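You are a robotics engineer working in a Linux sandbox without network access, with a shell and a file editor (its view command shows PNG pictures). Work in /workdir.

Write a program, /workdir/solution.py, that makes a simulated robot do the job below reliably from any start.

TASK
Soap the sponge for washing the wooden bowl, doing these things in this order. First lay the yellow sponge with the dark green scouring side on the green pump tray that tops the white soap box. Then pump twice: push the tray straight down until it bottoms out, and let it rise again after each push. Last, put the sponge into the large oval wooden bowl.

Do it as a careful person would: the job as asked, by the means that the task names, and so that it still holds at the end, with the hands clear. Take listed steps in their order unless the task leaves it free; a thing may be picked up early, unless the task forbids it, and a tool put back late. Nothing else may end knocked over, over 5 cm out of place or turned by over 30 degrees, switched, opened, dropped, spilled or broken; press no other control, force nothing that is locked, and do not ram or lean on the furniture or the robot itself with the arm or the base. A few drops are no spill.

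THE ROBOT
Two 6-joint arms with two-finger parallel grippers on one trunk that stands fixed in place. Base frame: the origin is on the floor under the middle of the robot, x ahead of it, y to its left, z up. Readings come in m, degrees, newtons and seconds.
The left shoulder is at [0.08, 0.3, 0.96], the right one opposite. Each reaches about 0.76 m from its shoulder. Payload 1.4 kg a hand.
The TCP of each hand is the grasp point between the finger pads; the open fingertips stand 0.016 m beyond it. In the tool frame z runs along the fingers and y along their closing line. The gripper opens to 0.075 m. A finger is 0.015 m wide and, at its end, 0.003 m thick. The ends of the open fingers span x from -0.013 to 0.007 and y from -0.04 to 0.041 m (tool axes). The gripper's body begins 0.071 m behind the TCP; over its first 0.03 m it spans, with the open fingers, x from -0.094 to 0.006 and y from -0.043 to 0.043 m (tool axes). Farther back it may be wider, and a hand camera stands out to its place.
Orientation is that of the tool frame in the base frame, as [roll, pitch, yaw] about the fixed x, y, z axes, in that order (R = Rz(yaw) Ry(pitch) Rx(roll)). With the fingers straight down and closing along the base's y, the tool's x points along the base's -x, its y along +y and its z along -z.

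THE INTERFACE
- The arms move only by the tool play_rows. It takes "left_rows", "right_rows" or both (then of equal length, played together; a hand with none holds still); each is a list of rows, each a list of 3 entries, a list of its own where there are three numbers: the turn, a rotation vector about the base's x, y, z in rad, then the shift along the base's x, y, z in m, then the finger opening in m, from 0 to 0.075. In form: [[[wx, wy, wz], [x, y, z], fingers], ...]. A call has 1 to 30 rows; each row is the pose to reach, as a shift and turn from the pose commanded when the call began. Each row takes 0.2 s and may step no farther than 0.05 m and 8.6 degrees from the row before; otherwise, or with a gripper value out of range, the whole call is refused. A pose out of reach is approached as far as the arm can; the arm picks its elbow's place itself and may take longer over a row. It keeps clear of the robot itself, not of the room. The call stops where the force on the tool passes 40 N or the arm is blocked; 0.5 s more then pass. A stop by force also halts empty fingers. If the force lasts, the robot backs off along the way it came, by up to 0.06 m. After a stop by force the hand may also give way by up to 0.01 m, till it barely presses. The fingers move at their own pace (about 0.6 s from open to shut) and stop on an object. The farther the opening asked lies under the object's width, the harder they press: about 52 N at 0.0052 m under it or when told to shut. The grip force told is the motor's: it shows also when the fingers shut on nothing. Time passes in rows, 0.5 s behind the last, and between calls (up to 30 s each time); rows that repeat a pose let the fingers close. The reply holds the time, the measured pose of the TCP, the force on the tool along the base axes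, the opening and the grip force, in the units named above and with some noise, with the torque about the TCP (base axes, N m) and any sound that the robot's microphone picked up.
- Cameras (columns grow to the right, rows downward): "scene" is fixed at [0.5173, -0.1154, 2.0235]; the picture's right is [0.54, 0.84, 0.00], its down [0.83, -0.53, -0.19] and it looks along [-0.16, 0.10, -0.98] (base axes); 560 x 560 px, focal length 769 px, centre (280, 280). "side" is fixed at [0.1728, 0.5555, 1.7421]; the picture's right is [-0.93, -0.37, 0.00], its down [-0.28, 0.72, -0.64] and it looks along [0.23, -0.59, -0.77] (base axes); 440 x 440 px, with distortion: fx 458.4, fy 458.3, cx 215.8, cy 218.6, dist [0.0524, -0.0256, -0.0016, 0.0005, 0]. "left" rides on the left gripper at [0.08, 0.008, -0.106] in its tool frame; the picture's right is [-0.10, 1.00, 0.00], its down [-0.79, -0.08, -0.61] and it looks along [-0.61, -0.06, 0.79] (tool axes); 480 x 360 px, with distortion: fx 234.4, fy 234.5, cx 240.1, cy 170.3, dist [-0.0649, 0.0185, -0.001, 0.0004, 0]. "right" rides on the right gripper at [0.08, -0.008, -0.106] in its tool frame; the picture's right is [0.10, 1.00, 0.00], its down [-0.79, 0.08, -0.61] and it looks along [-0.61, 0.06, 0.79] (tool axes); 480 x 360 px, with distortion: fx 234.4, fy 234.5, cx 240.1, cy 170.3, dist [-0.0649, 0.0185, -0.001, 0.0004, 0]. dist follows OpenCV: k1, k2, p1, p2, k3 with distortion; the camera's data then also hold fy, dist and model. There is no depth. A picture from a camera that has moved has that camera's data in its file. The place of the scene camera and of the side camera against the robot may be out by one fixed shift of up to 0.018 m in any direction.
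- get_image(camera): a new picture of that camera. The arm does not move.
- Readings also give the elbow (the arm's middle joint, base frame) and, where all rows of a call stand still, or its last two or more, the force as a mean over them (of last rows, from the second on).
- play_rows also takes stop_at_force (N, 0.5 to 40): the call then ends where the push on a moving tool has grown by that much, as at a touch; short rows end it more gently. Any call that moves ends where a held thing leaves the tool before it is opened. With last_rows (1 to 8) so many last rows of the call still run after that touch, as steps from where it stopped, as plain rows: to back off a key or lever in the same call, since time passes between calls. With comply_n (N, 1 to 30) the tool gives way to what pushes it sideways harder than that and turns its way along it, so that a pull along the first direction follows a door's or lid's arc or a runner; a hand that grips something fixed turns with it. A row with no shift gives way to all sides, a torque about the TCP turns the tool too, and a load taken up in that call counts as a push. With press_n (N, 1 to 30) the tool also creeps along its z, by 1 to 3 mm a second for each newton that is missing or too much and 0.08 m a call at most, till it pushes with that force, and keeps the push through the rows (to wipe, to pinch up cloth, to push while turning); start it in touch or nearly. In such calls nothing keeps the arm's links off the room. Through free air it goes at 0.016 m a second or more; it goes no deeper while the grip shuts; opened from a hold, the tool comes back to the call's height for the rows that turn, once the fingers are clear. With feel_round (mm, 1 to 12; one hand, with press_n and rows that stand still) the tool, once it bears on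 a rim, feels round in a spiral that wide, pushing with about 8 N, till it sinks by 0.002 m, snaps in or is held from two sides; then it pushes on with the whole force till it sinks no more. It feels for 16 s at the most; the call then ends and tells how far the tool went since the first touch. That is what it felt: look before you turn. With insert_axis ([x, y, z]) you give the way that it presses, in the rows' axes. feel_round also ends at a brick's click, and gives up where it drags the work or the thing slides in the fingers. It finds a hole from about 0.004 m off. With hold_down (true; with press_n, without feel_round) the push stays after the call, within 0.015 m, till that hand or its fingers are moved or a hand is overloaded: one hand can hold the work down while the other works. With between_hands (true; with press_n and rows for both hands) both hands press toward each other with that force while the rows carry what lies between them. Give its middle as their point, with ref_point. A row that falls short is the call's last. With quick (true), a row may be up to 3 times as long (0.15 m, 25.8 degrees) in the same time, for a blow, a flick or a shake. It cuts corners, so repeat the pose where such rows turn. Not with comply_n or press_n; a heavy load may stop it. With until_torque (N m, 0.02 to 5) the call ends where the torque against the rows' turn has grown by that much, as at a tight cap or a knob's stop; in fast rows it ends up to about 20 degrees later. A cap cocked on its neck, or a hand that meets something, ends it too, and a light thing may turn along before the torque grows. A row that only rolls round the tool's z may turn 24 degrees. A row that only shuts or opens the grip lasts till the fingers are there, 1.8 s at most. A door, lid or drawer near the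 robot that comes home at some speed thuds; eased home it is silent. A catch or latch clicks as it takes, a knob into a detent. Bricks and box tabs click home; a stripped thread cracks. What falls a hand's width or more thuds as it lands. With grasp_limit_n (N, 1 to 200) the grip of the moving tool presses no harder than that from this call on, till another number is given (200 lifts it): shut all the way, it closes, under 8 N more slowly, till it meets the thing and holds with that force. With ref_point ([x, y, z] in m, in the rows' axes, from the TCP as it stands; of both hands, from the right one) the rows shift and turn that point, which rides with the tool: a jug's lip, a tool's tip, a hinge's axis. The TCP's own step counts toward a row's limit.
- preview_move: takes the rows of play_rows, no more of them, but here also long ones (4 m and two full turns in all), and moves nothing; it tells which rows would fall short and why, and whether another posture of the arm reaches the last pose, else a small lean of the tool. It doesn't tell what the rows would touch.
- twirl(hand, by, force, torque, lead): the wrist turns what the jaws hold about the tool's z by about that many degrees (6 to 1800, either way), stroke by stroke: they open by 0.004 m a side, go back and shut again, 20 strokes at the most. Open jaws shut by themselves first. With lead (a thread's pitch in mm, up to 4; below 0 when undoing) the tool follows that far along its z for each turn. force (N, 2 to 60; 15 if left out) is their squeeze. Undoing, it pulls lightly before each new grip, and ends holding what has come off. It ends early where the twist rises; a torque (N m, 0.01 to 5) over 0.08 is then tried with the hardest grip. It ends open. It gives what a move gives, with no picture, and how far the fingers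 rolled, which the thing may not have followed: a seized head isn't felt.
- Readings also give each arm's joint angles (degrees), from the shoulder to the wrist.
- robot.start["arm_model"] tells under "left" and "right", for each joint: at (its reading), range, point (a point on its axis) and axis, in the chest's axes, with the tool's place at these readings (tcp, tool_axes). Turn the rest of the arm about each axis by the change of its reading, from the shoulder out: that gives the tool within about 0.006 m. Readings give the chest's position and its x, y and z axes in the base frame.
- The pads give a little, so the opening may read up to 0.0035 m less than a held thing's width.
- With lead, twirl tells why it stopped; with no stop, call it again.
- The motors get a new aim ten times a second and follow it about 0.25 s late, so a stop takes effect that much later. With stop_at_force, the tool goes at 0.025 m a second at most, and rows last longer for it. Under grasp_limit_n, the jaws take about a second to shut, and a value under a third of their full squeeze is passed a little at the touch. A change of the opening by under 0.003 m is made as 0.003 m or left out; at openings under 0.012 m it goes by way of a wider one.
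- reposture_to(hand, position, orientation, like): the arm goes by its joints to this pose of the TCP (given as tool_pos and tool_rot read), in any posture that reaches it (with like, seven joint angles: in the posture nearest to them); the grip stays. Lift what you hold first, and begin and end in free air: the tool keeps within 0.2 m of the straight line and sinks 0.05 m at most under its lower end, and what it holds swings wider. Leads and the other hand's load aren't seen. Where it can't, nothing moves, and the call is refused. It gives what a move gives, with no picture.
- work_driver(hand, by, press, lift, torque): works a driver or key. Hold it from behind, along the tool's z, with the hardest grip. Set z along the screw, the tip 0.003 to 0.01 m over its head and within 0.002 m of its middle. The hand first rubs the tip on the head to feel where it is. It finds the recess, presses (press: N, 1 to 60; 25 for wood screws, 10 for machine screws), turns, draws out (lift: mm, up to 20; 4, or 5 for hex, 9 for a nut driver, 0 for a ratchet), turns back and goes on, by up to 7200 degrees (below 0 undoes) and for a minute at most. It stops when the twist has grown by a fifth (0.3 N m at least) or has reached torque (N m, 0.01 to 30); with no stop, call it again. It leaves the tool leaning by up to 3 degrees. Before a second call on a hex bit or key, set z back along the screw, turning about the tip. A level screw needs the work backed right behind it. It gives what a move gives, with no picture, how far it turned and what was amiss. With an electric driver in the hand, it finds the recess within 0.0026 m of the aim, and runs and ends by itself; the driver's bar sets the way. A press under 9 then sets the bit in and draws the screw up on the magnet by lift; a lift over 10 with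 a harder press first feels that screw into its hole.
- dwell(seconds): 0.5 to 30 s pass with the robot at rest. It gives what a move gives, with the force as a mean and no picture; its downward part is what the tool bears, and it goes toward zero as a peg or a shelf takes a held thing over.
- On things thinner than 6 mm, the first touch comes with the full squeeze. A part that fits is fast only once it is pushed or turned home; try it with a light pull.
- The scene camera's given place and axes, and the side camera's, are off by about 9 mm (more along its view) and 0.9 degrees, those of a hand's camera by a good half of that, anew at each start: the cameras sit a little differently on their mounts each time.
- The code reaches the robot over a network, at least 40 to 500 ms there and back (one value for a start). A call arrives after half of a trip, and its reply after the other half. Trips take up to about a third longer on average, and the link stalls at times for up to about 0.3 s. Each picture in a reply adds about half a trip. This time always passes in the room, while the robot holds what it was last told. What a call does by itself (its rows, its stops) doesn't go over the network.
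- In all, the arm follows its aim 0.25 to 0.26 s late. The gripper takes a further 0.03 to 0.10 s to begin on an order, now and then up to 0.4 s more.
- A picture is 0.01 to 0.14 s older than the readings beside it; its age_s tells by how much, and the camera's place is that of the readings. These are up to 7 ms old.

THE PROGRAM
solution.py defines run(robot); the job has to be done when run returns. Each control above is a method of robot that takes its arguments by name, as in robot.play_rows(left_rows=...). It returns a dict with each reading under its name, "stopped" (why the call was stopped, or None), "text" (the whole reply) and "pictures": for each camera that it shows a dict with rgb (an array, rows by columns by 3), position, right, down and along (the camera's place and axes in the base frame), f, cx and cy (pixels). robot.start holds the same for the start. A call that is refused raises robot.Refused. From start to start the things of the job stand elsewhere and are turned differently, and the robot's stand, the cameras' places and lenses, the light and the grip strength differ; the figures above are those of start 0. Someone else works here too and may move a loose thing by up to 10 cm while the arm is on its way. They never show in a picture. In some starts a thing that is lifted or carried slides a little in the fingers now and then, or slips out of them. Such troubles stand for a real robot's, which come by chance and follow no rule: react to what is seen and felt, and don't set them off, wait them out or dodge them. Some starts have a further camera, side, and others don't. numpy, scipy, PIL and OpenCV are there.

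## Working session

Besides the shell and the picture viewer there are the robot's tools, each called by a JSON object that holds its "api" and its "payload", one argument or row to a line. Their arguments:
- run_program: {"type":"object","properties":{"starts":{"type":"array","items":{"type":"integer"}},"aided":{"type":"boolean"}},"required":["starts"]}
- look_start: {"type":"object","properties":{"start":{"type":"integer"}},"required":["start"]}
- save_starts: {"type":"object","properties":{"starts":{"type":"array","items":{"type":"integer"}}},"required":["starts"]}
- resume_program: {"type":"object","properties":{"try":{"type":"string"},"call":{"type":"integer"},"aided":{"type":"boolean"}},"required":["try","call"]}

Start 0 reads:
time_s: 0.0
left_tool_pos: [0.307, 0.3015, 0.8853]
left_tool_rot: [179.7, 0.3, 179.9]
left_wrist_force: [0.9, 0.1, -0.4]
left_moment: [0.03, 0.01, 0.01]
left_finger_gap: 0.075
left_grip_force: 0.0
left_joint angles: [-0.1, 7.9, 0.0, 118.2, 53.6, 90.3, -0.3]
left_elbow: [0.1162, 0.2999, 1.222]
right_tool_pos: [0.3083, -0.3026, 0.8846]
right_tool_rot: [-179.6, 0.6, 180.0]
right_wrist_force: [0.4, -0.8, 0.1]
right_moment: [-0.05, -0.01, 0.02]
right_finger_gap: 0.075
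right_grip_force: 0.0
right_joint angles: [-0.3, 7.9, 0.0, 118.2, 53.2, 90.4, -0.3]
right_elbow: [0.116, -0.3002, 1.2218]
chest position: [-0.0, 0.0002, 0.9599]
chest axes: [[1.0, 0.0, 0.0], [0.0, 1.0, 0.0], [0.0, 0.0, 1.0]]
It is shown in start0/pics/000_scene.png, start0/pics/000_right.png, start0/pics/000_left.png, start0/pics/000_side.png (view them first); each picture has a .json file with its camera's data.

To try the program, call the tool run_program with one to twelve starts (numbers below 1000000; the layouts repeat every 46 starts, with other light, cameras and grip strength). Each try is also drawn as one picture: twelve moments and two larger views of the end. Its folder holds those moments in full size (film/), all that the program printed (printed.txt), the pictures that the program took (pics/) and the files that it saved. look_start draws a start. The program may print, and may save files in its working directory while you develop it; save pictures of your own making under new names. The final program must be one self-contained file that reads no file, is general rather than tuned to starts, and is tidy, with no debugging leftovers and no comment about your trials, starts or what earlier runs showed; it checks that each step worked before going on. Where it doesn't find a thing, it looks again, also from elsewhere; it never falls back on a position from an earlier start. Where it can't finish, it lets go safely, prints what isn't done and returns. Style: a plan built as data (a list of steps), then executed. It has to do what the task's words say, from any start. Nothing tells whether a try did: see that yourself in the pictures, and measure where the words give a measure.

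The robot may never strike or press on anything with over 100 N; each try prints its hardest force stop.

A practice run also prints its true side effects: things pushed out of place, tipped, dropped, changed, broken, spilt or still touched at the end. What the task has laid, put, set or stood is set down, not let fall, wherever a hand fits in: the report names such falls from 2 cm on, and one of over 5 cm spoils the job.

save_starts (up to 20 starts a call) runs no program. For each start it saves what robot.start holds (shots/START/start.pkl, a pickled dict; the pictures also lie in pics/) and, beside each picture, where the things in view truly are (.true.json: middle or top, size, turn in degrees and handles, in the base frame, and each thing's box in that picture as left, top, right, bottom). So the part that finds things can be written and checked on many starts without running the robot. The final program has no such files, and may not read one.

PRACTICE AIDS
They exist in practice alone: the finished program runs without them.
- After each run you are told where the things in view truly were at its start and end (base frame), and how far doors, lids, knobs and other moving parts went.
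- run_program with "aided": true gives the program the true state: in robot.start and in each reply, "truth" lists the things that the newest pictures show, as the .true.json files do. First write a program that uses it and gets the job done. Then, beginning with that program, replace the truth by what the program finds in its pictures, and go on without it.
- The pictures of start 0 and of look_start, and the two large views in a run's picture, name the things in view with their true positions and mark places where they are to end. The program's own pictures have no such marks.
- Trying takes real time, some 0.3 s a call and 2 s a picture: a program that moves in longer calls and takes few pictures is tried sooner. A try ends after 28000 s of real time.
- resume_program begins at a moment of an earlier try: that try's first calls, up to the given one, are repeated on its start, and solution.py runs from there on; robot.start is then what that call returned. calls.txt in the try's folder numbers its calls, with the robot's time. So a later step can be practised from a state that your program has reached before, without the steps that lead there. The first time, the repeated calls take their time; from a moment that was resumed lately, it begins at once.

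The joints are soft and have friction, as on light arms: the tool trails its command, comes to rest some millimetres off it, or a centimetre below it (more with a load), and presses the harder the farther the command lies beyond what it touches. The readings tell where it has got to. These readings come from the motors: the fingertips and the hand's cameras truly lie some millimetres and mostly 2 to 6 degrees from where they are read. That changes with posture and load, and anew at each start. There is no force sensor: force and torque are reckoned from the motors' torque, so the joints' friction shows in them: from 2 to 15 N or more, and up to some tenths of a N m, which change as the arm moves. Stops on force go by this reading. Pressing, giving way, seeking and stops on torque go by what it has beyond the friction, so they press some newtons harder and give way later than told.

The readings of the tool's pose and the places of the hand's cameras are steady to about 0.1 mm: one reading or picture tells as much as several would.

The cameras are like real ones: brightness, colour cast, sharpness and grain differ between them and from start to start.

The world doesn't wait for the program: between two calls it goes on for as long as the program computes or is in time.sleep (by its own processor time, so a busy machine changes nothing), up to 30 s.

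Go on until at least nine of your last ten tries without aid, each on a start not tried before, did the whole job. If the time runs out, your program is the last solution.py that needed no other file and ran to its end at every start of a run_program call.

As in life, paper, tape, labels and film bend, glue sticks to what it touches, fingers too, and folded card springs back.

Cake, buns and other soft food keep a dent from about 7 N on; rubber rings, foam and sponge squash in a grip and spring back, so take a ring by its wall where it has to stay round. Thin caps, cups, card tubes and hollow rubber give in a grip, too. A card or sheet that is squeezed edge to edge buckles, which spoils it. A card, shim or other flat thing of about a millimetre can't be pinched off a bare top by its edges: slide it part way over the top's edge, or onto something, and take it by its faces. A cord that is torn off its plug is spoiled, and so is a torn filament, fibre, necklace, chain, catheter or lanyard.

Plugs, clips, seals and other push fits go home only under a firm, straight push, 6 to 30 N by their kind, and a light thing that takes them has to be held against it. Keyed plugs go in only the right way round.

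```bash
cd /workdir; ls -laR . | head -50; cat start0/pics/*.json; nproc; python3 -c "import cv2, scipy, numpy; print(cv2.__version__, scipy.__version__, numpy.__version__)"; pip list 2>/dev/null
```

```text
.:
total 16
drwxr-xr-x  4 agent agent 4096 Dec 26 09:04 .
drwxr-xr-x 22 root  root  4096 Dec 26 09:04 ..
drwxr-xr-x  2 agent agent 4096 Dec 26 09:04 pics
drwxr-xr-x  3 agent agent 4096 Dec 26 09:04 start0

./pics:
total 8
drwxr-xr-x 2 agent agent 4096 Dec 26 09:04 .
drwxr-xr-x 4 agent agent 4096 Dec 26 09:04 ..

./start0:
total 12
drwxr-xr-x 3 agent agent 4096 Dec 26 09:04 .
drwxr-xr-x 4 agent agent 4096 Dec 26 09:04 ..
drwxr-xr-x 2 agent agent 4096 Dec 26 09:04 pics

./start0/pics:
total 1188
drwxr-xr-x 2 agent agent   4096 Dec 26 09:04 .
drwxr-xr-x 3 agent agent   4096 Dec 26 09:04 ..
-rw-r--r-- 1 agent agent    276 Jan  1  1970 000_left.json
-rw-r--r-- 1 agent agent 218829 Jan  1  1970 000_left.png
-rw-r--r-- 1 agent agent    278 Jan  1  1970 000_right.json
-rw-r--r-- 1 agent agent 200316 Jan  1  1970 000_right.png
-rw-r--r-- 1 agent agent    198 Jan  1  1970 000_scene.json
-rw-r--r-- 1 agent agent 479865 Jan  1  1970 000_scene.png
-rw-r--r-- 1 agent agent    278 Jan  1  1970 000_side.json
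-rw-r--r-- 1 agent agent 285020 Jan  1  1970 000_side.png
{"position": [0.2264, 0.3093, 0.9914], "right": [0.0994, 0.995, 0.0049], "down": [0.7838, -0.0813, 0.6155], "along": [0.6129, -0.0574, -0.7881], "f": 234.4, "cx": 240.1, "cy": 170.3, "fy": 234.5, "dist": [-0.0649, 0.0185, -0.001, 0.0004, 0], "model": "radial", "age_s": 0.099}{"position": [0.2275, -0.3092, 0.9903], "right": [-0.0972, 0.9952, -0.0081], "down": [0.7806, 0.0813, 0.6197], "along": [0.6174, 0.0539, -0.7848], "f": 234.4, "cx": 240.1, "cy": 170.3, "fy": 234.5, "dist": [-0.0649, 0.0185, -0.001, 0.0004, 0], "model": "radial", "age_s": 0.091}{"position": [0.5173, -0.1154, 2.0235], "right": [0.5351, 0.8448, 0.0], "down": [0.8294, -0.5254, -0.1899], "along": [-0.1604, 0.1016, -0.9818], "f": 769.3, "cx": 280.0, "cy": 280.0, "age_s": 0.086}{"position": [0.1728, 0.5555, 1.7421], "right": [-0.9301, -0.3673, 0.0], "down": [-0.2827, 0.7158, -0.6386], "along": [0.2345, -0.5939, -0.7696], "f": 458.4, "cx": 215.8, "cy": 218.6, "fy": 458.3, "dist": [0.0524, -0.0256, -0.0016, 0.0005, 0], "model": "radial", "age_s": 0.086}2
4.12.0 1.16.1 2.3.5
```

View /workdir/start0/pics/000_scene.png

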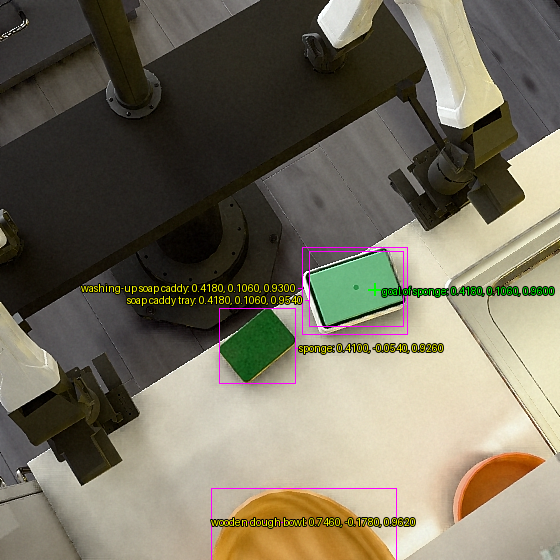

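View /workdir/start0/pics/000_right.png

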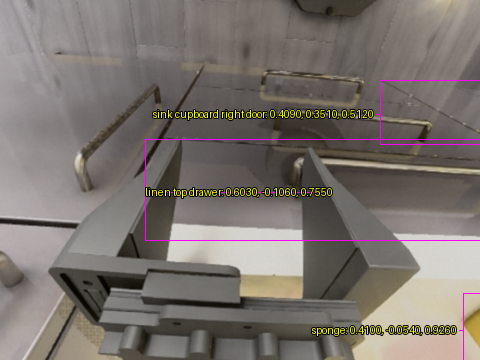

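View /workdir/start0/pics/000_left.png

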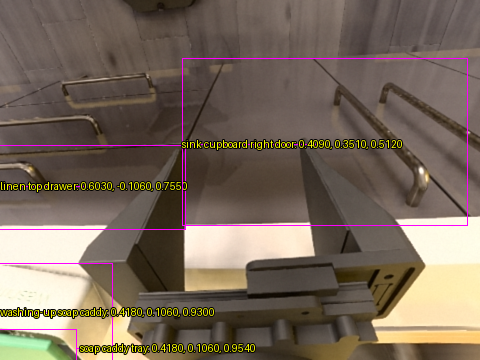

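View /workdir/start0/pics/000_side.png

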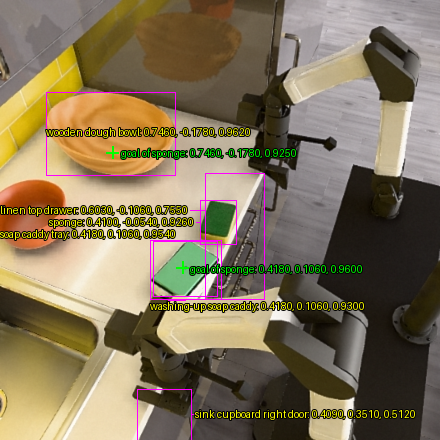

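{"api": "save_starts", "payload": {
  "starts": [0,1,2,3,4,5,6,7,8,9,10,11,12,13,14,15,16,17,18,19]
}}

```text
shots/0: start.pkl, pics/000_scene.true.json, pics/000_right.true.json, pics/000_left.true.json, pics/000_side.true.json
shots/1: start.pkl, pics/000_scene.true.json, pics/000_right.true.json, pics/000_left.true.json, pics/000_side.true.json
shots/2: start.pkl, pics/000_scene.true.json, pics/000_right.true.json, pics/000_left.true.json, pics/000_side.true.json
shots/3: start.pkl, pics/000_scene.true.json, pics/000_right.true.json, pics/000_left.true.json, pics/000_side.true.json
shots/4: start.pkl, pics/000_scene.true.json, pics/000_right.true.json, pics/000_left.true.json, pics/000_side.true.json
shots/5: start.pkl, pics/000_scene.true.json, pics/000_right.true.json, pics/000_left.true.json, pics/000_side.true.json
shots/6: start.pkl, pics/000_scene.true.json, pics/000_right.true.json, pics/000_left.true.json, pics/000_side.true.json
shots/7: start.pkl, pics/000_scene.true.json, pics/000_right.true.json, pics/000_left.true.json, pics/000_side.true.json
shots/8: start.pkl, pics/000_scene.true.json, pics/000_right.true.json, pics/000_left.true.json, pics/000_side.true.json
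shots/9: start.pkl, pics/000_scene.true.json, pics/000_right.true.json, pics/000_left.true.json, pics/000_side.true.json
shots/10: start.pkl, pics/000_scene.true.json, pics/000_right.true.json, pics/000_left.true.json, pics/000_side.true.json
shots/11: start.pkl, pics/000_scene.true.json, pics/000_right.true.json, pics/000_left.true.json, pics/000_side.true.json
shots/12: start.pkl, pics/000_scene.true.json, pics/000_right.true.json, pics/000_left.true.json, pics/000_side.true.json
shots/13: start.pkl, pics/000_scene.true.json, pics/000_right.true.json, pics/000_left.true.json, pics/000_side.true.json
shots/14: start.pkl, pics/000_scene.true.json, pics/000_right.true.json, pics/000_left.true.json, pics/000_side.true.json
shots/15: start.pkl, pics/000_scene.true.json, pics/000_right.true.json, pics/000_left.true.json, pics/000_side.true.json
shots/16: start.pkl, pics/000_scene.true.json, pics/000_right.true.json, pics/000_left.true.json, pics/000_side.true.json
shots/17: start.pkl, pics/000_scene.true.json, pics/000_right.true.json, pics/000_left.true.json, pics/000_side.true.json
shots/18: start.pkl, pics/000_scene.true.json, pics/000_right.true.json, pics/000_left.true.json, pics/000_side.true.json
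shots/19: start.pkl, pics/000_scene.true.json, pics/000_right.true.json, pics/000_left.true.json, pics/000_side.true.json
```

```bash
cd /workdir; ls -R shots/0; cat shots/0/pics/000_scene.true.json; echo; cat shots/0/pics/000_side.true.json; echo; python3 -c "
import pickle
s=pickle.load(open('shots/0/start.pkl','rb'))
for k,v in s.items():
    if k=='pictures':
        for c,p in v.items():
            print(c,{a:(b if a!='rgb' else b.shape) for a,b in p.items()})
    else: print(k,repr(v))
"
```

```text
shots/0:
pics
start.pkl

shots/0/pics:
000_left.json
000_left.png
000_left.true.json
000_right.json
000_right.png
000_right.true.json
000_scene.json
000_scene.png
000_scene.true.json
000_side.json
000_side.png
000_side.true.json
{"time_s": 0.0, "things": [{"name": "sponge", "centre": [0.41, -0.054, 0.926], "corners": [[0.445, -0.095, 0.913], [0.434, -0.006, 0.927], [0.375, -0.013, 0.913], [0.386, -0.102, 0.913]], "top_z": 0.942, "box": [219, 308, 295, 383]}, {"name": "washing-up soap caddy", "centre": [0.418, 0.106, 0.93], "size": [0.13, 0.09, 0.04], "yaw": -104.0, "tilt": 0, "foot_top_z": [0.91, 0.95], "box": [302, 247, 407, 334]}, {"name": "soap caddy tray", "centre": [0.418, 0.106, 0.954], "moves": "slides", "axis": [0.0, 0.0, -1.0], "now": -0.0, "shut_open": [0.0, 0.008], "box": [309, 251, 403, 326]}, {"name": "wooden dough bowl", "centre": [0.746, -0.178, 0.962], "size": [0.34, 0.233, 0.104], "yaw": -3.0, "tilt": 0, "foot_top_z": [0.91, 1.014], "box": [211, 488, 396, 560]}, {"name": "linen top drawer", "centre": [0.603, -0.106, 0.755], "handles": [[0.366, -0.106, 0.78]], "moves": "slides", "axis": [-1.0, 0.0, 0.0], "now": 0.0, "shut_open": [0.0, 0.43]}, {"name": "sink cupboard right door", "centre": [0.409, 0.351, 0.512], "handles": [[0.366, 0.458, 0.7]], "moves":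 "turns", "axis": [0.0, 0.0, 1.0], "pivot": [0.4, 0.202, 0.15], "now": 0.0, "shut_open": [0.0, 105.0]}]}
{"time_s": 0.0, "things": [{"name": "sponge", "centre": [0.41, -0.054, 0.926], "corners": [[0.445, -0.095, 0.913], [0.434, -0.006, 0.927], [0.375, -0.013, 0.913], [0.386, -0.102, 0.913]], "top_z": 0.942, "box": [200, 200, 236, 244]}, {"name": "washing-up soap caddy", "centre": [0.418, 0.106, 0.93], "size": [0.13, 0.09, 0.04], "yaw": -104.0, "tilt": 0, "foot_top_z": [0.91, 0.95], "box": [150, 240, 221, 299]}, {"name": "soap caddy tray", "centre": [0.418, 0.106, 0.954], "moves": "slides", "axis": [0.0, 0.0, -1.0], "now": -0.0, "shut_open": [0.0, 0.008], "box": [153, 241, 217, 296]}, {"name": "wooden dough bowl", "centre": [0.746, -0.178, 0.962], "size": [0.34, 0.233, 0.104], "yaw": -3.0, "tilt": 0, "foot_top_z": [0.91, 1.014], "box": [46, 92, 175, 175]}, {"name": "linen top drawer", "centre": [0.603, -0.106, 0.755], "handles": [[0.366, -0.106, 0.78]], "moves": "slides", "axis": [-1.0, 0.0, 0.0], "now": 0.0, "shut_open": [0.0, 0.43], "box": [205, 173, 264, 299]}, {"name": "sink cupboard right door", "centre": [0.409, 0.351, 0.512], "handles": [[0.366, 0.458, 0.7]], "moves": "turns", "axis": [0.0, 0.0, 1.0], "pivot": [0.4, 0.202, 0.15], "now": 0.0, "shut_open": [0.0, 105.0], "box": [137, 389, 191, 443]}]}
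stopped None
text 'time_s: 0.0\nleft_tool_pos: [0.307, 0.3015, 0.8853]\nleft_tool_rot: [179.7, 0.3, 179.9]\nleft_wrist_force: [0.9, 0.1, -0.4]\nleft_moment: [0.03, 0.01, 0.01]\nleft_finger_gap: 0.075\nleft_grip_force: 0.0\nleft_joint angles: [-0.1, 7.9, 0.0, 118.2, 53.6, 90.3, -0.3]\nleft_elbow: [0.1162, 0.2999, 1.222]\nright_tool_pos: [0.3083, -0.3026, 0.8846]\nright_tool_rot: [-179.6, 0.6, 180.0]\nright_wrist_force: [0.4, -0.8, 0.1]\nright_moment: [-0.05, -0.01, 0.02]\nright_finger_gap: 0.075\nright_grip_force: 0.0\nright_joint angles: [-0.3, 7.9, 0.0, 118.2, 53.2, 90.4, -0.3]\nright_elbow: [0.116, -0.3002, 1.2218]\nchest position: [-0.0, 0.0002, 0.9599]\nchest axes: [[1.0, 0.0, 0.0], [0.0, 1.0, 0.0], [0.0, 0.0, 1.0]]'
time_s 0.0
left_tool_pos [0.307, 0.3015, 0.8853]
left_tool_rot [179.7, 0.3, 179.9]
left_wrist_force [0.9, 0.1, -0.4]
left_moment [0.03, 0.01, 0.01]
left_finger_gap 0.075
left_grip_force 0.0
left_joint angles [-0.1, 7.9, 0.0, 118.2, 53.6, 90.3, -0.3]
left_elbow [0.1162, 0.2999, 1.222]
right_tool_pos [0.3083, -0.3026, 0.8846]
right_tool_rot [-179.6, 0.6, 180.0]
right_wrist_force [0.4, -0.8, 0.1]
right_moment [-0.05, -0.01, 0.02]
right_finger_gap 0.075
right_grip_force 0.0
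right_joint angles [-0.3, 7.9, 0.0, 118.2, 53.2, 90.4, -0.3]
right_elbow [0.116, -0.3002, 1.2218]
chest position [-0.0, 0.0002, 0.9599]
chest axes [[1.0, 0.0, 0.0], [0.0, 1.0, 0.0], [0.0, 0.0, 1.0]]
scene {'position': array([ 0.5173, -0.1154,  2.0235]), 'right': array([0.5351, 0.8448, 0.    ]), 'down': array([ 0.8294, -0.5254, -0.1899]), 'along': array([-0.1604,  0.1016, -0.9818]), 'f': 769.3, 'cx': 280.0, 'cy': 280.0, 'age_s': 0.086, 'rgb': (560, 560, 3)}
right {'position': array([ 0.2275, -0.3092,  0.9903]), 'right': array([-0.0972,  0.9952, -0.0081]), 'down': array([0.7806, 0.0813, 0.6197]), 'along': array([ 0.6174,  0.0539, -0.7848]), 'f': 234.4, 'cx': 240.1, 'cy': 170.3, 'fy': 234.5, 'dist': array([-0.0649,  0.0185, -0.001 ,  0.0004,  0.    ]), 'model': 'radial', 'age_s': 0.091, 'rgb': (360, 480, 3)}
left {'position': array([0.2264, 0.3093, 0.9914]), 'right': array([0.0994, 0.995 , 0.0049]), 'down': array([ 0.7838, -0.0813,  0.6155]), 'along': array([ 0.6129, -0.0574, -0.7881]), 'f': 234.4, 'cx': 240.1, 'cy': 170.3, 'fy': 234.5, 'dist': array([-0.0649,  0.0185, -0.001 ,  0.0004,  0.    ]), 'model': 'radial', 'age_s': 0.099, 'rgb': (360, 480, 3)}
side {'position': array([0.1728, 0.5555, 1.7421]), 'right': array([-0.9301, -0.3673,  0.    ]), 'down': array([-0.2827,  0.7158, -0.6386]), 'along': array([ 0.2345, -0.5939, -0.7696]), 'f': 458.4, 'cx': 215.8, 'cy': 218.6, 'fy': 458.3, 'dist': array([ 0.0524, -0.0256, -0.0016,  0.0005,  0.    ]), 'model': 'radial', 'age_s': 0.086, 'rgb': (440, 440, 3)}
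arm_model {'left': {'at': [-0.13, 7.89, 0.0, 118.21, 53.57, 90.26, -0.26], 'range': [[-148.0, 173.0], [-88.0, 118.0], [0.0, 0.0], [2.0, 175.0], [-88.0, 88.0], [2.0, 178.0], [-118.0, 118.0]], 'point': [[0.06, 0.3, -0.0409], [0.08, 0.3, 0.0], [0.08, 0.3, 0.0], [0.1162, 0.3001, 0.2615], [0.3496, 0.3006, 0.1656], [0.3895, 0.3007, 0.0919], [0.3502, 0.3008, 0.0563]], 'axis': [[0.0, 0.0, -1.0], [-0.0023, 1.0, 0.0], [0.0, 0.0, 0.0], [-0.0023, 1.0, 0.0], [-0.0023, 1.0, 0.0], [1.0, 0.0023, 0.0059], [-0.0058, -0.0046, 1.0]], 'slides': [False, False, False, False, False, False, False], 'tcp': [0.307, 0.3015, -0.0749], 'tool_axes': [[-1.0, 0.0023, -0.0058], [0.0023, 1.0, 0.0046], [0.0058, 0.0046, -1.0]]}, 'right': {'at': [-0.26, 7.89, 0.0, 118.23, 53.24, 90.4, -0.26], 'range': [[-148.0, 173.0], [-88.0, 118.0], [0.0, 0.0], [2.0, 175.0], [-88.0, 88.0], [2.0, 178.0], [-118.0, 118.0]], 'point': [[0.06, -0.3, -0.0409], [0.08, -0.3001, 0.0], [0.08, -0.3001, 0.0], [0.1162, -0.3002, 0.2615], [0.3495, -0.3013, 0.1656], [0.3898, -0.3015, 0.092], [0.3507, -0.3016, 0.0563]], 'axis': [[0.0, 0.0, 1.0], [0.0045, 1.0, 0.0], [0.0, 0.0, 0.0], [0.0045, 1.0, 0.0], [0.0045, 1.0, 0.0], [-0.9999, 0.0045, -0.0112], [0.0112, -0.0071, -0.9999]], 'slides': [False, False, False, False, False, False, False], 'tcp': [0.3082, -0.3025, -0.0752], 'tool_axes': [[-0.9999, 0.0, -0.0112], [0.0001, 1.0, -0.0071], [0.0112, -0.0071, -0.9999]]}}
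```

{"api": "save_starts", "payload": {
  "starts": [20,21,22,23,24,25,26,27,28,29,30,31,32,33,34,35,36,37,38,39]
}}

```text
shots/20: start.pkl, pics/000_scene.true.json, pics/000_right.true.json, pics/000_left.true.json, pics/000_side.true.json
shots/21: start.pkl, pics/000_scene.true.json, pics/000_right.true.json, pics/000_left.true.json, pics/000_side.true.json
shots/22: start.pkl, pics/000_scene.true.json, pics/000_right.true.json, pics/000_left.true.json, pics/000_side.true.json
shots/23: start.pkl, pics/000_scene.true.json, pics/000_right.true.json, pics/000_left.true.json, pics/000_side.true.json
shots/24: start.pkl, pics/000_scene.true.json, pics/000_right.true.json, pics/000_left.true.json, pics/000_side.true.json
shots/25: start.pkl, pics/000_scene.true.json, pics/000_right.true.json, pics/000_left.true.json, pics/000_side.true.json
shots/26: start.pkl, pics/000_scene.true.json, pics/000_right.true.json, pics/000_left.true.json, pics/000_side.true.json
shots/27: start.pkl, pics/000_scene.true.json, pics/000_right.true.json, pics/000_left.true.json, pics/000_side.true.json
shots/28: start.pkl, pics/000_scene.true.json, pics/000_right.true.json, pics/000_left.true.json, pics/000_side.true.json
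shots/29: start.pkl, pics/000_scene.true.json, pics/000_right.true.json, pics/000_left.true.json, pics/000_side.true.json
shots/30: start.pkl, pics/000_scene.true.json, pics/000_right.true.json, pics/000_left.true.json, pics/000_side.true.json
shots/31: start.pkl, pics/000_scene.true.json, pics/000_right.true.json, pics/000_left.true.json, pics/000_side.true.json
shots/32: start.pkl, pics/000_scene.true.json, pics/000_right.true.json, pics/000_left.true.json, pics/000_side.true.json
shots/33: start.pkl, pics/000_scene.true.json, pics/000_right.true.json, pics/000_left.true.json, pics/000_side.true.json
shots/34: start.pkl, pics/000_scene.true.json, pics/000_right.true.json, pics/000_left.true.json, pics/000_side.true.json
shots/35: start.pkl, pics/000_scene.true.json, pics/000_right.true.json, pics/000_left.true.json, pics/000_side.true.json
shots/36: start.pkl, pics/000_scene.true.json, pics/000_right.true.json, pics/000_left.true.json, pics/000_side.true.json
shots/37: start.pkl, pics/000_scene.true.json, pics/000_right.true.json, pics/000_left.true.json, pics/000_side.true.json
shots/38: start.pkl, pics/000_scene.true.json, pics/000_right.true.json, pics/000_left.true.json, pics/000_side.true.json
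shots/39: start.pkl, pics/000_scene.true.json, pics/000_right.true.json, pics/000_left.true.json, pics/000_side.true.json
```

{"api": "save_starts", "payload": {
  "starts": [40,41,42,43,44,45,46,47,48,49,50,51,52,53,54,55,56,57,58,59]
}}

```text
shots/40: start.pkl, pics/000_scene.true.json, pics/000_right.true.json, pics/000_left.true.json, pics/000_side.true.json
shots/41: start.pkl, pics/000_scene.true.json, pics/000_right.true.json, pics/000_left.true.json, pics/000_side.true.json
shots/42: start.pkl, pics/000_scene.true.json, pics/000_right.true.json, pics/000_left.true.json, pics/000_side.true.json
shots/43: start.pkl, pics/000_scene.true.json, pics/000_right.true.json, pics/000_left.true.json, pics/000_side.true.json
shots/44: start.pkl, pics/000_scene.true.json, pics/000_right.true.json, pics/000_left.true.json, pics/000_side.true.json
shots/45: start.pkl, pics/000_scene.true.json, pics/000_right.true.json, pics/000_left.true.json, pics/000_side.true.json
shots/46: start.pkl, pics/000_scene.true.json, pics/000_right.true.json, pics/000_left.true.json, pics/000_side.true.json
shots/47: start.pkl, pics/000_scene.true.json, pics/000_right.true.json, pics/000_left.true.json, pics/000_side.true.json
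shots/48: start.pkl, pics/000_scene.true.json, pics/000_right.true.json, pics/000_left.true.json, pics/000_side.true.json
shots/49: start.pkl, pics/000_scene.true.json, pics/000_right.true.json, pics/000_left.true.json, pics/000_side.true.json
shots/50: start.pkl, pics/000_scene.true.json, pics/000_right.true.json, pics/000_left.true.json, pics/000_side.true.json
shots/51: start.pkl, pics/000_scene.true.json, pics/000_right.true.json, pics/000_left.true.json, pics/000_side.true.json
shots/52: start.pkl, pics/000_scene.true.json, pics/000_right.true.json, pics/000_left.true.json, pics/000_side.true.json
shots/53: start.pkl, pics/000_scene.true.json, pics/000_right.true.json, pics/000_left.true.json, pics/000_side.true.json
shots/54: start.pkl, pics/000_scene.true.json, pics/000_right.true.json, pics/000_left.true.json, pics/000_side.true.json
shots/55: start.pkl, pics/000_scene.true.json, pics/000_right.true.json, pics/000_left.true.json, pics/000_side.true.json
shots/56: start.pkl, pics/000_scene.true.json, pics/000_right.true.json, pics/000_left.true.json, pics/000_side.true.json
shots/57: start.pkl, pics/000_scene.true.json, pics/000_right.true.json, pics/000_left.true.json, pics/000_side.true.json
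shots/58: start.pkl, pics/000_scene.true.json, pics/000_right.true.json, pics/000_left.true.json, pics/000_side.true.json
shots/59: start.pkl, pics/000_scene.true.json, pics/000_right.true.json, pics/000_left.true.json, pics/000_side.true.json
```

```bash
cd /workdir; cat > summ.py <<'E'
import json,pickle,glob,numpy as np,sys
for i in range(int(sys.argv[1]),int(sys.argv[2])):
    s=pickle.load(open(f'shots/{i}/start.pkl','rb'))
    T={}
    for f in glob.glob(f'shots/{i}/pics/*.true.json'):
        for t in json.load(open(f))['things']: T[t['name']]=t
    sp=T['sponge'];c=T['washing-up soap caddy'];b=T.get('wooden dough bowl')
    co=np.array(sp['corners']); e=co[1]-co[0]; e2=co[2]-co[1]
    print(i,'sp',sp['centre'],'%.0f'%np.degrees(np.arctan2(e[1],e[0])),'%.3f %.3f'%(np.linalg.norm(e[:2]),np.linalg.norm(e2[:2])),sp['top_z'],'cad',c['centre'],c['yaw'],c['size'] if i<3 else '','bowl',b and (b['centre'],b['yaw'],b['size'][0]),list(s['pictures'])[3:],s['left_tool_pos'], [k for k in T if k not in ('sponge','washing-up soap caddy','wooden dough bowl','soap caddy tray') and 'drawer' not in k and 'door' not in k])
E
python3 summ.py 0 60
```

```text
0 sp [0.41, -0.054, 0.926] 97 0.090 0.059 0.942 cad [0.418, 0.106, 0.93] -104.0 [0.13, 0.09, 0.04] bowl ([0.746, -0.178, 0.962], -3.0, 0.34) ['side'] [0.307, 0.3015, 0.8853] []
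1 sp [0.461, -0.047, 0.926] 120 0.060 0.090 0.942 cad [0.544, 0.152, 0.93] -24.0 [0.13, 0.09, 0.04] bowl ([0.753, -0.177, 0.962], 167.0, 0.34) ['side'] [0.3056, 0.3019, 0.885] []
2 sp [0.618, 0.129, 0.926] 164 0.089 0.060 0.942 cad [0.448, 0.197, 0.93] 37.0 [0.13, 0.09, 0.04] bowl ([0.772, -0.201, 0.962], 173.0, 0.34) ['side'] [0.3062, 0.3006, 0.8845] []
3 sp [0.574, -0.012, 0.926] 155 0.060 0.089 0.942 cad [0.534, 0.143, 0.93] -161.0  bowl ([0.645, -0.238, 0.962], -7.0, 0.34) ['side'] [0.308, 0.2977, 0.8856] []
4 sp [0.437, -0.071, 0.926] 138 0.089 0.059 0.942 cad [0.476, 0.116, 0.932] 30.0  bowl ([0.672, -0.157, 0.962], 87.0, 0.34) ['side'] [0.3075, 0.3005, 1.0291] []
5 sp [0.419, 0.062, 0.926] 136 0.060 0.089 0.942 cad [0.458, 0.204, 0.93] 154.0  bowl ([0.767, -0.188, 0.962], 110.0, 0.34) ['side'] [0.3059, 0.301, 1.0332] []
6 sp [0.437, -0.034, 0.926] 98 0.061 0.089 0.942 cad [0.514, 0.14, 0.93] -169.0  bowl ([0.784, -0.155, 0.962], -136.0, 0.34) ['side'] [0.3027, 0.3007, 0.8903] []
7 sp [0.414, -0.064, 0.926] 125 0.089 0.060 0.942 cad [0.459, 0.089, 0.93] 171.0  bowl ([0.786, -0.183, 0.962], -26.0, 0.34) ['side'] [0.3065, 0.3014, 0.8855] []
8 sp [0.421, -0.05, 0.926] 90 0.060 0.090 0.942 cad [0.543, 0.074, 0.93] 61.0  bowl ([0.766, -0.192, 0.962], -171.0, 0.34) ['side'] [0.3068, 0.3014, 0.8852] []
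9 sp [0.417, 0.016, 0.926] 164 0.089 0.060 0.942 cad [0.386, 0.159, 0.93] 61.0  bowl ([0.608, -0.223, 0.962], 170.0, 0.34) ['side'] [0.3058, 0.3011, 1.0333] []
10 sp [0.517, -0.069, 0.926] 97 0.060 0.090 0.942 cad [0.618, 0.08, 0.93] 171.0  bowl ([0.731, -0.236, 0.962], 88.0, 0.34) ['side'] [0.3081, 0.2981, 0.8847] []
11 sp [0.449, 0.004, 0.926] 170 0.060 0.090 0.942 cad [0.614, 0.227, 0.932] 9.0  bowl ([0.74, -0.166, 0.962], 168.0, 0.34) ['side'] [0.3059, 0.2986, 0.8851] []
12 sp [0.573, -0.012, 0.926] 104 0.089 0.061 0.942 cad [0.552, 0.157, 0.932] -77.0  bowl ([0.811, -0.234, 0.962], -78.0, 0.34) ['side'] [0.3065, 0.3027, 0.8851] []
13 sp [0.579, 0.028, 0.926] 175 0.060 0.089 0.942 cad [0.56, 0.201, 0.93] 13.0  bowl ([0.732, -0.227, 0.962], 176.0, 0.34) ['side'] [0.3055, 0.3023, 1.0289] []
14 sp [0.467, -0.037, 0.926] 109 0.060 0.089 0.942 cad [0.542, 0.137, 0.93] 46.0  bowl ([0.72, -0.164, 0.962], -8.0, 0.34) ['side'] [0.3084, 0.3, 0.8853] []
15 sp [0.423, -0.058, 0.926] 122 0.060 0.089 0.942 cad [0.479, 0.114, 0.93] -56.0  bowl ([0.786, -0.262, 0.962], 162.0, 0.34) ['side'] [0.307, 0.2999, 0.8856] []
16 sp [0.507, -0.066, 0.926] 173 0.060 0.090 0.942 cad [0.536, 0.13, 0.93] 162.0  bowl ([0.801, -0.225, 0.962], -29.0, 0.34) ['side'] [0.3975, 0.3014, 0.885] []
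17 sp [0.436, -0.111, 0.926] 111 0.089 0.060 0.942 cad [0.451, 0.042, 0.93] 169.0  bowl ([0.702, -0.3, 0.962], 162.0, 0.34) ['side'] [0.307, 0.2977, 0.8852] []
18 sp [0.467, 0.049, 0.926] 123 0.061 0.090 0.942 cad [0.678, 0.175, 0.93] -166.0  bowl ([0.741, -0.126, 0.962], 0.0, 0.34) ['side'] [0.3074, 0.2996, 0.8875] []
19 sp [0.419, -0.018, 0.926] 149 0.060 0.090 0.942 cad [0.514, 0.163, 0.93] -178.0  bowl ([0.73, -0.272, 0.962], -174.0, 0.34) ['side'] [0.3055, 0.2996, 0.8853] []
20 sp [0.401, 0.126, 0.926] 177 0.059 0.089 0.942 cad [0.556, 0.176, 0.93] -10.0  bowl ([0.597, -0.165, 0.962], -141.0, 0.34) ['side'] [0.3057, 0.3, 0.8841] []
21 sp [0.368, -0.187, 0.926] 108 0.060 0.090 0.942 cad [0.423, -0.01, 0.93] -10.0  bowl ([0.771, -0.331, 0.962], -57.0, 0.34) ['side'] [0.3055, 0.3008, 1.0329] []
22 sp [0.398, -0.096, 0.926] 125 0.090 0.060 0.942 cad [0.377, 0.098, 0.93] -73.0  bowl ([0.817, -0.283, 0.962], -83.0, 0.34) ['side'] [0.3053, 0.298, 1.0302] []
23 sp [0.52, -0.069, 0.926] 94 0.090 0.060 0.942 cad [0.626, 0.081, 0.93] 63.0  bowl ([0.714, -0.199, 0.962], 82.0, 0.34) ['side'] [0.2352, 0.4604, 1.0342] []
24 sp [0.515, 0.02, 0.926] 95 0.059 0.089 0.942 cad [0.544, 0.157, 0.93] 120.0  bowl ([0.591, -0.229, 0.962], -174.0, 0.34) ['side'] [0.3056, 0.2981, 1.0333] []
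25 sp [0.416, 0.094, 0.926] 105 0.060 0.090 0.942 cad [0.559, 0.114, 0.93] -109.0  bowl ([0.605, -0.214, 0.962], -116.0, 0.34) ['side'] [0.3068, 0.3003, 0.885] []
26 sp [0.522, -0.055, 0.926] 116 0.060 0.089 0.942 cad [0.489, 0.17, 0.932] -169.0  bowl ([0.788, -0.227, 0.962], -122.0, 0.34) ['side'] [0.3068, 0.3004, 0.8851] []
27 sp [0.504, -0.065, 0.926] 114 0.059 0.090 0.942 cad [0.495, 0.133, 0.93] -177.0  bowl ([0.81, -0.177, 0.962], -100.0, 0.34) ['side'] [0.3072, 0.2996, 0.8854] []
28 sp [0.534, -0.044, 0.926] 98 0.089 0.060 0.942 cad [0.502, 0.104, 0.932] -112.0  bowl ([0.676, -0.283, 0.962], -18.0, 0.34) ['side'] [0.3055, 0.3017, 1.0271] []
29 sp [0.468, 0.0, 0.926] 159 0.060 0.089 0.942 cad [0.513, 0.161, 0.93] -60.0  bowl ([0.772, -0.174, 0.962], 146.0, 0.34) ['side'] [0.2383, 0.4611, 1.0343] []
30 sp [0.434, -0.06, 0.926] 173 0.059 0.090 0.942 cad [0.513, 0.082, 0.93] 65.0  bowl ([0.7, -0.209, 0.962], 87.0, 0.34) ['side'] [0.3051, 0.3, 0.8839] []
31 sp [0.462, 0.058, 0.926] 175 0.060 0.089 0.942 cad [0.648, 0.138, 0.93] -83.0  bowl ([0.79, -0.165, 0.962], 25.0, 0.34) ['side'] [0.3052, 0.3013, 0.8841] []
32 sp [0.464, 0.012, 0.926] 135 0.090 0.060 0.942 cad [0.508, 0.165, 0.932] 115.0  bowl ([0.768, -0.197, 0.962], 28.0, 0.34) ['side'] [0.2378, 0.4613, 1.0339] []
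33 sp [0.397, 0.102, 0.926] 93 0.060 0.089 0.942 cad [0.536, 0.146, 0.93] -92.0  bowl ([0.758, -0.186, 0.962], -61.0, 0.34) ['side'] [0.3032, 0.2992, 1.0232] []
34 sp [0.37, -0.115, 0.926] 105 0.059 0.090 0.942 cad [0.511, 0.079, 0.93] -116.0  bowl ([0.754, -0.207, 0.962], 5.0, 0.34) ['side'] [0.3167, 0.2762, 0.9134] []
35 sp [0.435, -0.066, 0.926] 98 0.090 0.060 0.942 cad [0.545, -0.033, 0.93] -93.0  bowl ([0.742, -0.262, 0.962], -179.0, 0.34) ['side'] [0.3058, 0.3017, 0.8855] []
36 sp [0.536, 0.146, 0.926] 176 0.090 0.060 0.942 cad [0.654, 0.199, 0.93] 94.0  bowl ([0.687, -0.08, 0.962], 163.0, 0.34) ['side'] [0.3969, 0.2984, 0.8855] []
37 sp [0.363, 0.15, 0.926] 174 0.090 0.060 0.942 cad [0.525, 0.213, 0.93] -156.0  bowl ([0.701, -0.078, 0.962], -126.0, 0.34) ['side'] [0.2364, 0.464, 1.0348] []
38 sp [0.492, 0.057, 0.926] 165 0.060 0.089 0.942 cad [0.662, 0.173, 0.93] 28.0  bowl ([0.745, -0.105, 0.962], -100.0, 0.34) ['side'] [0.3028, 0.3004, 0.8897] []
39 sp [0.449, -0.02, 0.926] 93 0.089 0.060 0.942 cad [0.514, 0.155, 0.932] -47.0  bowl ([0.593, -0.25, 0.962], -4.0, 0.34) ['side'] [0.3024, 0.2995, 0.8881] []
40 sp [0.396, 0.12, 0.926] 123 0.090 0.061 0.942 cad [0.565, 0.134, 0.93] 165.0  bowl ([0.793, -0.171, 0.962], 77.0, 0.34) ['side'] [0.3067, 0.2998, 1.0304] []
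41 sp [0.489, -0.026, 0.926] 162 0.060 0.089 0.942 cad [0.468, 0.165, 0.93] 151.0  bowl ([0.789, -0.145, 0.962], 165.0, 0.34) ['side'] [0.3064, 0.3024, 0.8851] []
42 sp [0.398, -0.109, 0.926] 128 0.060 0.090 0.942 cad [0.51, 0.087, 0.93] -178.0  bowl ([0.709, -0.185, 0.962], 167.0, 0.34) ['side'] [0.3063, 0.2999, 1.0274] []
43 sp [0.451, -0.048, 0.926] 108 0.060 0.090 0.942 cad [0.528, 0.143, 0.93] -138.0  bowl ([0.567, -0.275, 0.962], 165.0, 0.34) ['side'] [0.308, 0.2998, 1.0333] []
44 sp [0.4, -0.074, 0.926] 121 0.090 0.060 0.942 cad [0.475, 0.052, 0.93] -172.0  bowl ([0.786, -0.313, 0.962], -154.0, 0.34) ['side'] [0.4973, 0.2988, 0.8845] ['terracotta bowl']
45 sp [0.44, 0.007, 0.926] 125 0.089 0.060 0.942 cad [0.588, 0.029, 0.93] -91.0  bowl ([0.746, -0.283, 0.962], -89.0, 0.34) ['side'] [0.3066, 0.2975, 0.8844] []
46 sp [0.41, -0.054, 0.926] 97 0.090 0.059 0.942 cad [0.418, 0.106, 0.93] -104.0  bowl ([0.746, -0.178, 0.962], -3.0, 0.34) ['side'] [0.3068, 0.2999, 0.8856] []
47 sp [0.461, -0.047, 0.926] 120 0.060 0.090 0.942 cad [0.544, 0.152, 0.93] -24.0  bowl ([0.753, -0.177, 0.962], 167.0, 0.34) ['side'] [0.3058, 0.3, 0.8849] []
48 sp [0.618, 0.129, 0.926] 164 0.089 0.060 0.942 cad [0.448, 0.197, 0.93] 37.0  bowl ([0.772, -0.201, 0.962], 173.0, 0.34) ['side'] [0.3064, 0.3001, 0.8847] []
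49 sp [0.574, -0.012, 0.926] 155 0.060 0.089 0.942 cad [0.534, 0.143, 0.93] -161.0  bowl ([0.645, -0.238, 0.962], -7.0, 0.34) ['side'] [0.3082, 0.2988, 0.8852] []
50 sp [0.437, -0.071, 0.926] 138 0.089 0.059 0.942 cad [0.476, 0.116, 0.932] 30.0  bowl ([0.672, -0.157, 0.962], 87.0, 0.34) ['side'] [0.3071, 0.2984, 1.0296] []
51 sp [0.419, 0.062, 0.926] 136 0.060 0.089 0.942 cad [0.458, 0.204, 0.93] 154.0  bowl ([0.767, -0.188, 0.962], 110.0, 0.34) ['side'] [0.3055, 0.3, 1.0332] []
52 sp [0.437, -0.034, 0.926] 98 0.061 0.089 0.942 cad [0.514, 0.14, 0.93] -169.0  bowl ([0.784, -0.155, 0.962], -136.0, 0.34) ['side'] [0.302, 0.3026, 0.8882] []
53 sp [0.414, -0.064, 0.926] 125 0.089 0.060 0.942 cad [0.459, 0.089, 0.93] 171.0  bowl ([0.786, -0.183, 0.962], -26.0, 0.34) ['side'] [0.307, 0.2996, 0.8854] []
54 sp [0.421, -0.05, 0.926] 90 0.060 0.090 0.942 cad [0.543, 0.074, 0.93] 61.0  bowl ([0.766, -0.192, 0.962], -171.0, 0.34) ['side'] [0.3066, 0.3004, 0.885] []
55 sp [0.417, 0.016, 0.926] 164 0.089 0.060 0.942 cad [0.386, 0.159, 0.93] 61.0  bowl ([0.608, -0.223, 0.962], 170.0, 0.34) ['side'] [0.3055, 0.2981, 1.032] []
56 sp [0.517, -0.069, 0.926] 97 0.060 0.090 0.942 cad [0.618, 0.08, 0.93] 171.0  bowl ([0.731, -0.236, 0.962], 88.0, 0.34) ['side'] [0.3075, 0.2999, 0.8846] []
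57 sp [0.449, 0.004, 0.926] 170 0.060 0.090 0.942 cad [0.614, 0.227, 0.932] 9.0  bowl ([0.74, -0.166, 0.962], 168.0, 0.34) ['side'] [0.3061, 0.2979, 0.8853] []
58 sp [0.573, -0.012, 0.926] 104 0.089 0.061 0.942 cad [0.552, 0.157, 0.932] -77.0  bowl ([0.811, -0.234, 0.962], -78.0, 0.34) ['side'] [0.3059, 0.3026, 0.8848] []
59 sp [0.579, 0.028, 0.926] 175 0.060 0.089 0.942 cad [0.56, 0.201, 0.93] 13.0  bowl ([0.732, -0.227, 0.962], 176.0, 0.34) ['side'] [0.3054, 0.2979, 1.0295] []
```

```bash
cd /workdir; mkdir -p view; cat > mont.py <<'E'
import pickle,numpy as np,cv2,sys
cam=sys.argv[1];a=int(sys.argv[2]);b=int(sys.argv[3])
ims=[]
for i in range(a,b):
    s=pickle.load(open(f'shots/{i}/start.pkl','rb'))
    if cam in s['pictures']:
        im=s['pictures'][cam]['rgb'][:,:,::-1].copy()
    else: im=np.zeros((400,400,3),np.uint8)
    im=cv2.resize(im,(400,400),interpolation=cv2.INTER_AREA)
    cv2.putText(im,str(i),(5,25),0,0.8,(0,0,255),2)
    ims.append(im)
while len(ims)%4: ims.append(ims[0]*0)
cv2.imwrite(f'view/m_{cam}_{a}.png',np.vstack([np.hstack(ims[k:k+4]) for k in range(0,len(ims),4)]))
E
python3 mont.py scene 0 16; python3 mont.py scene 16 32; python3 mont.py scene 32 48;python3 mont.py side 0 16
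```

```text
(no output)
```

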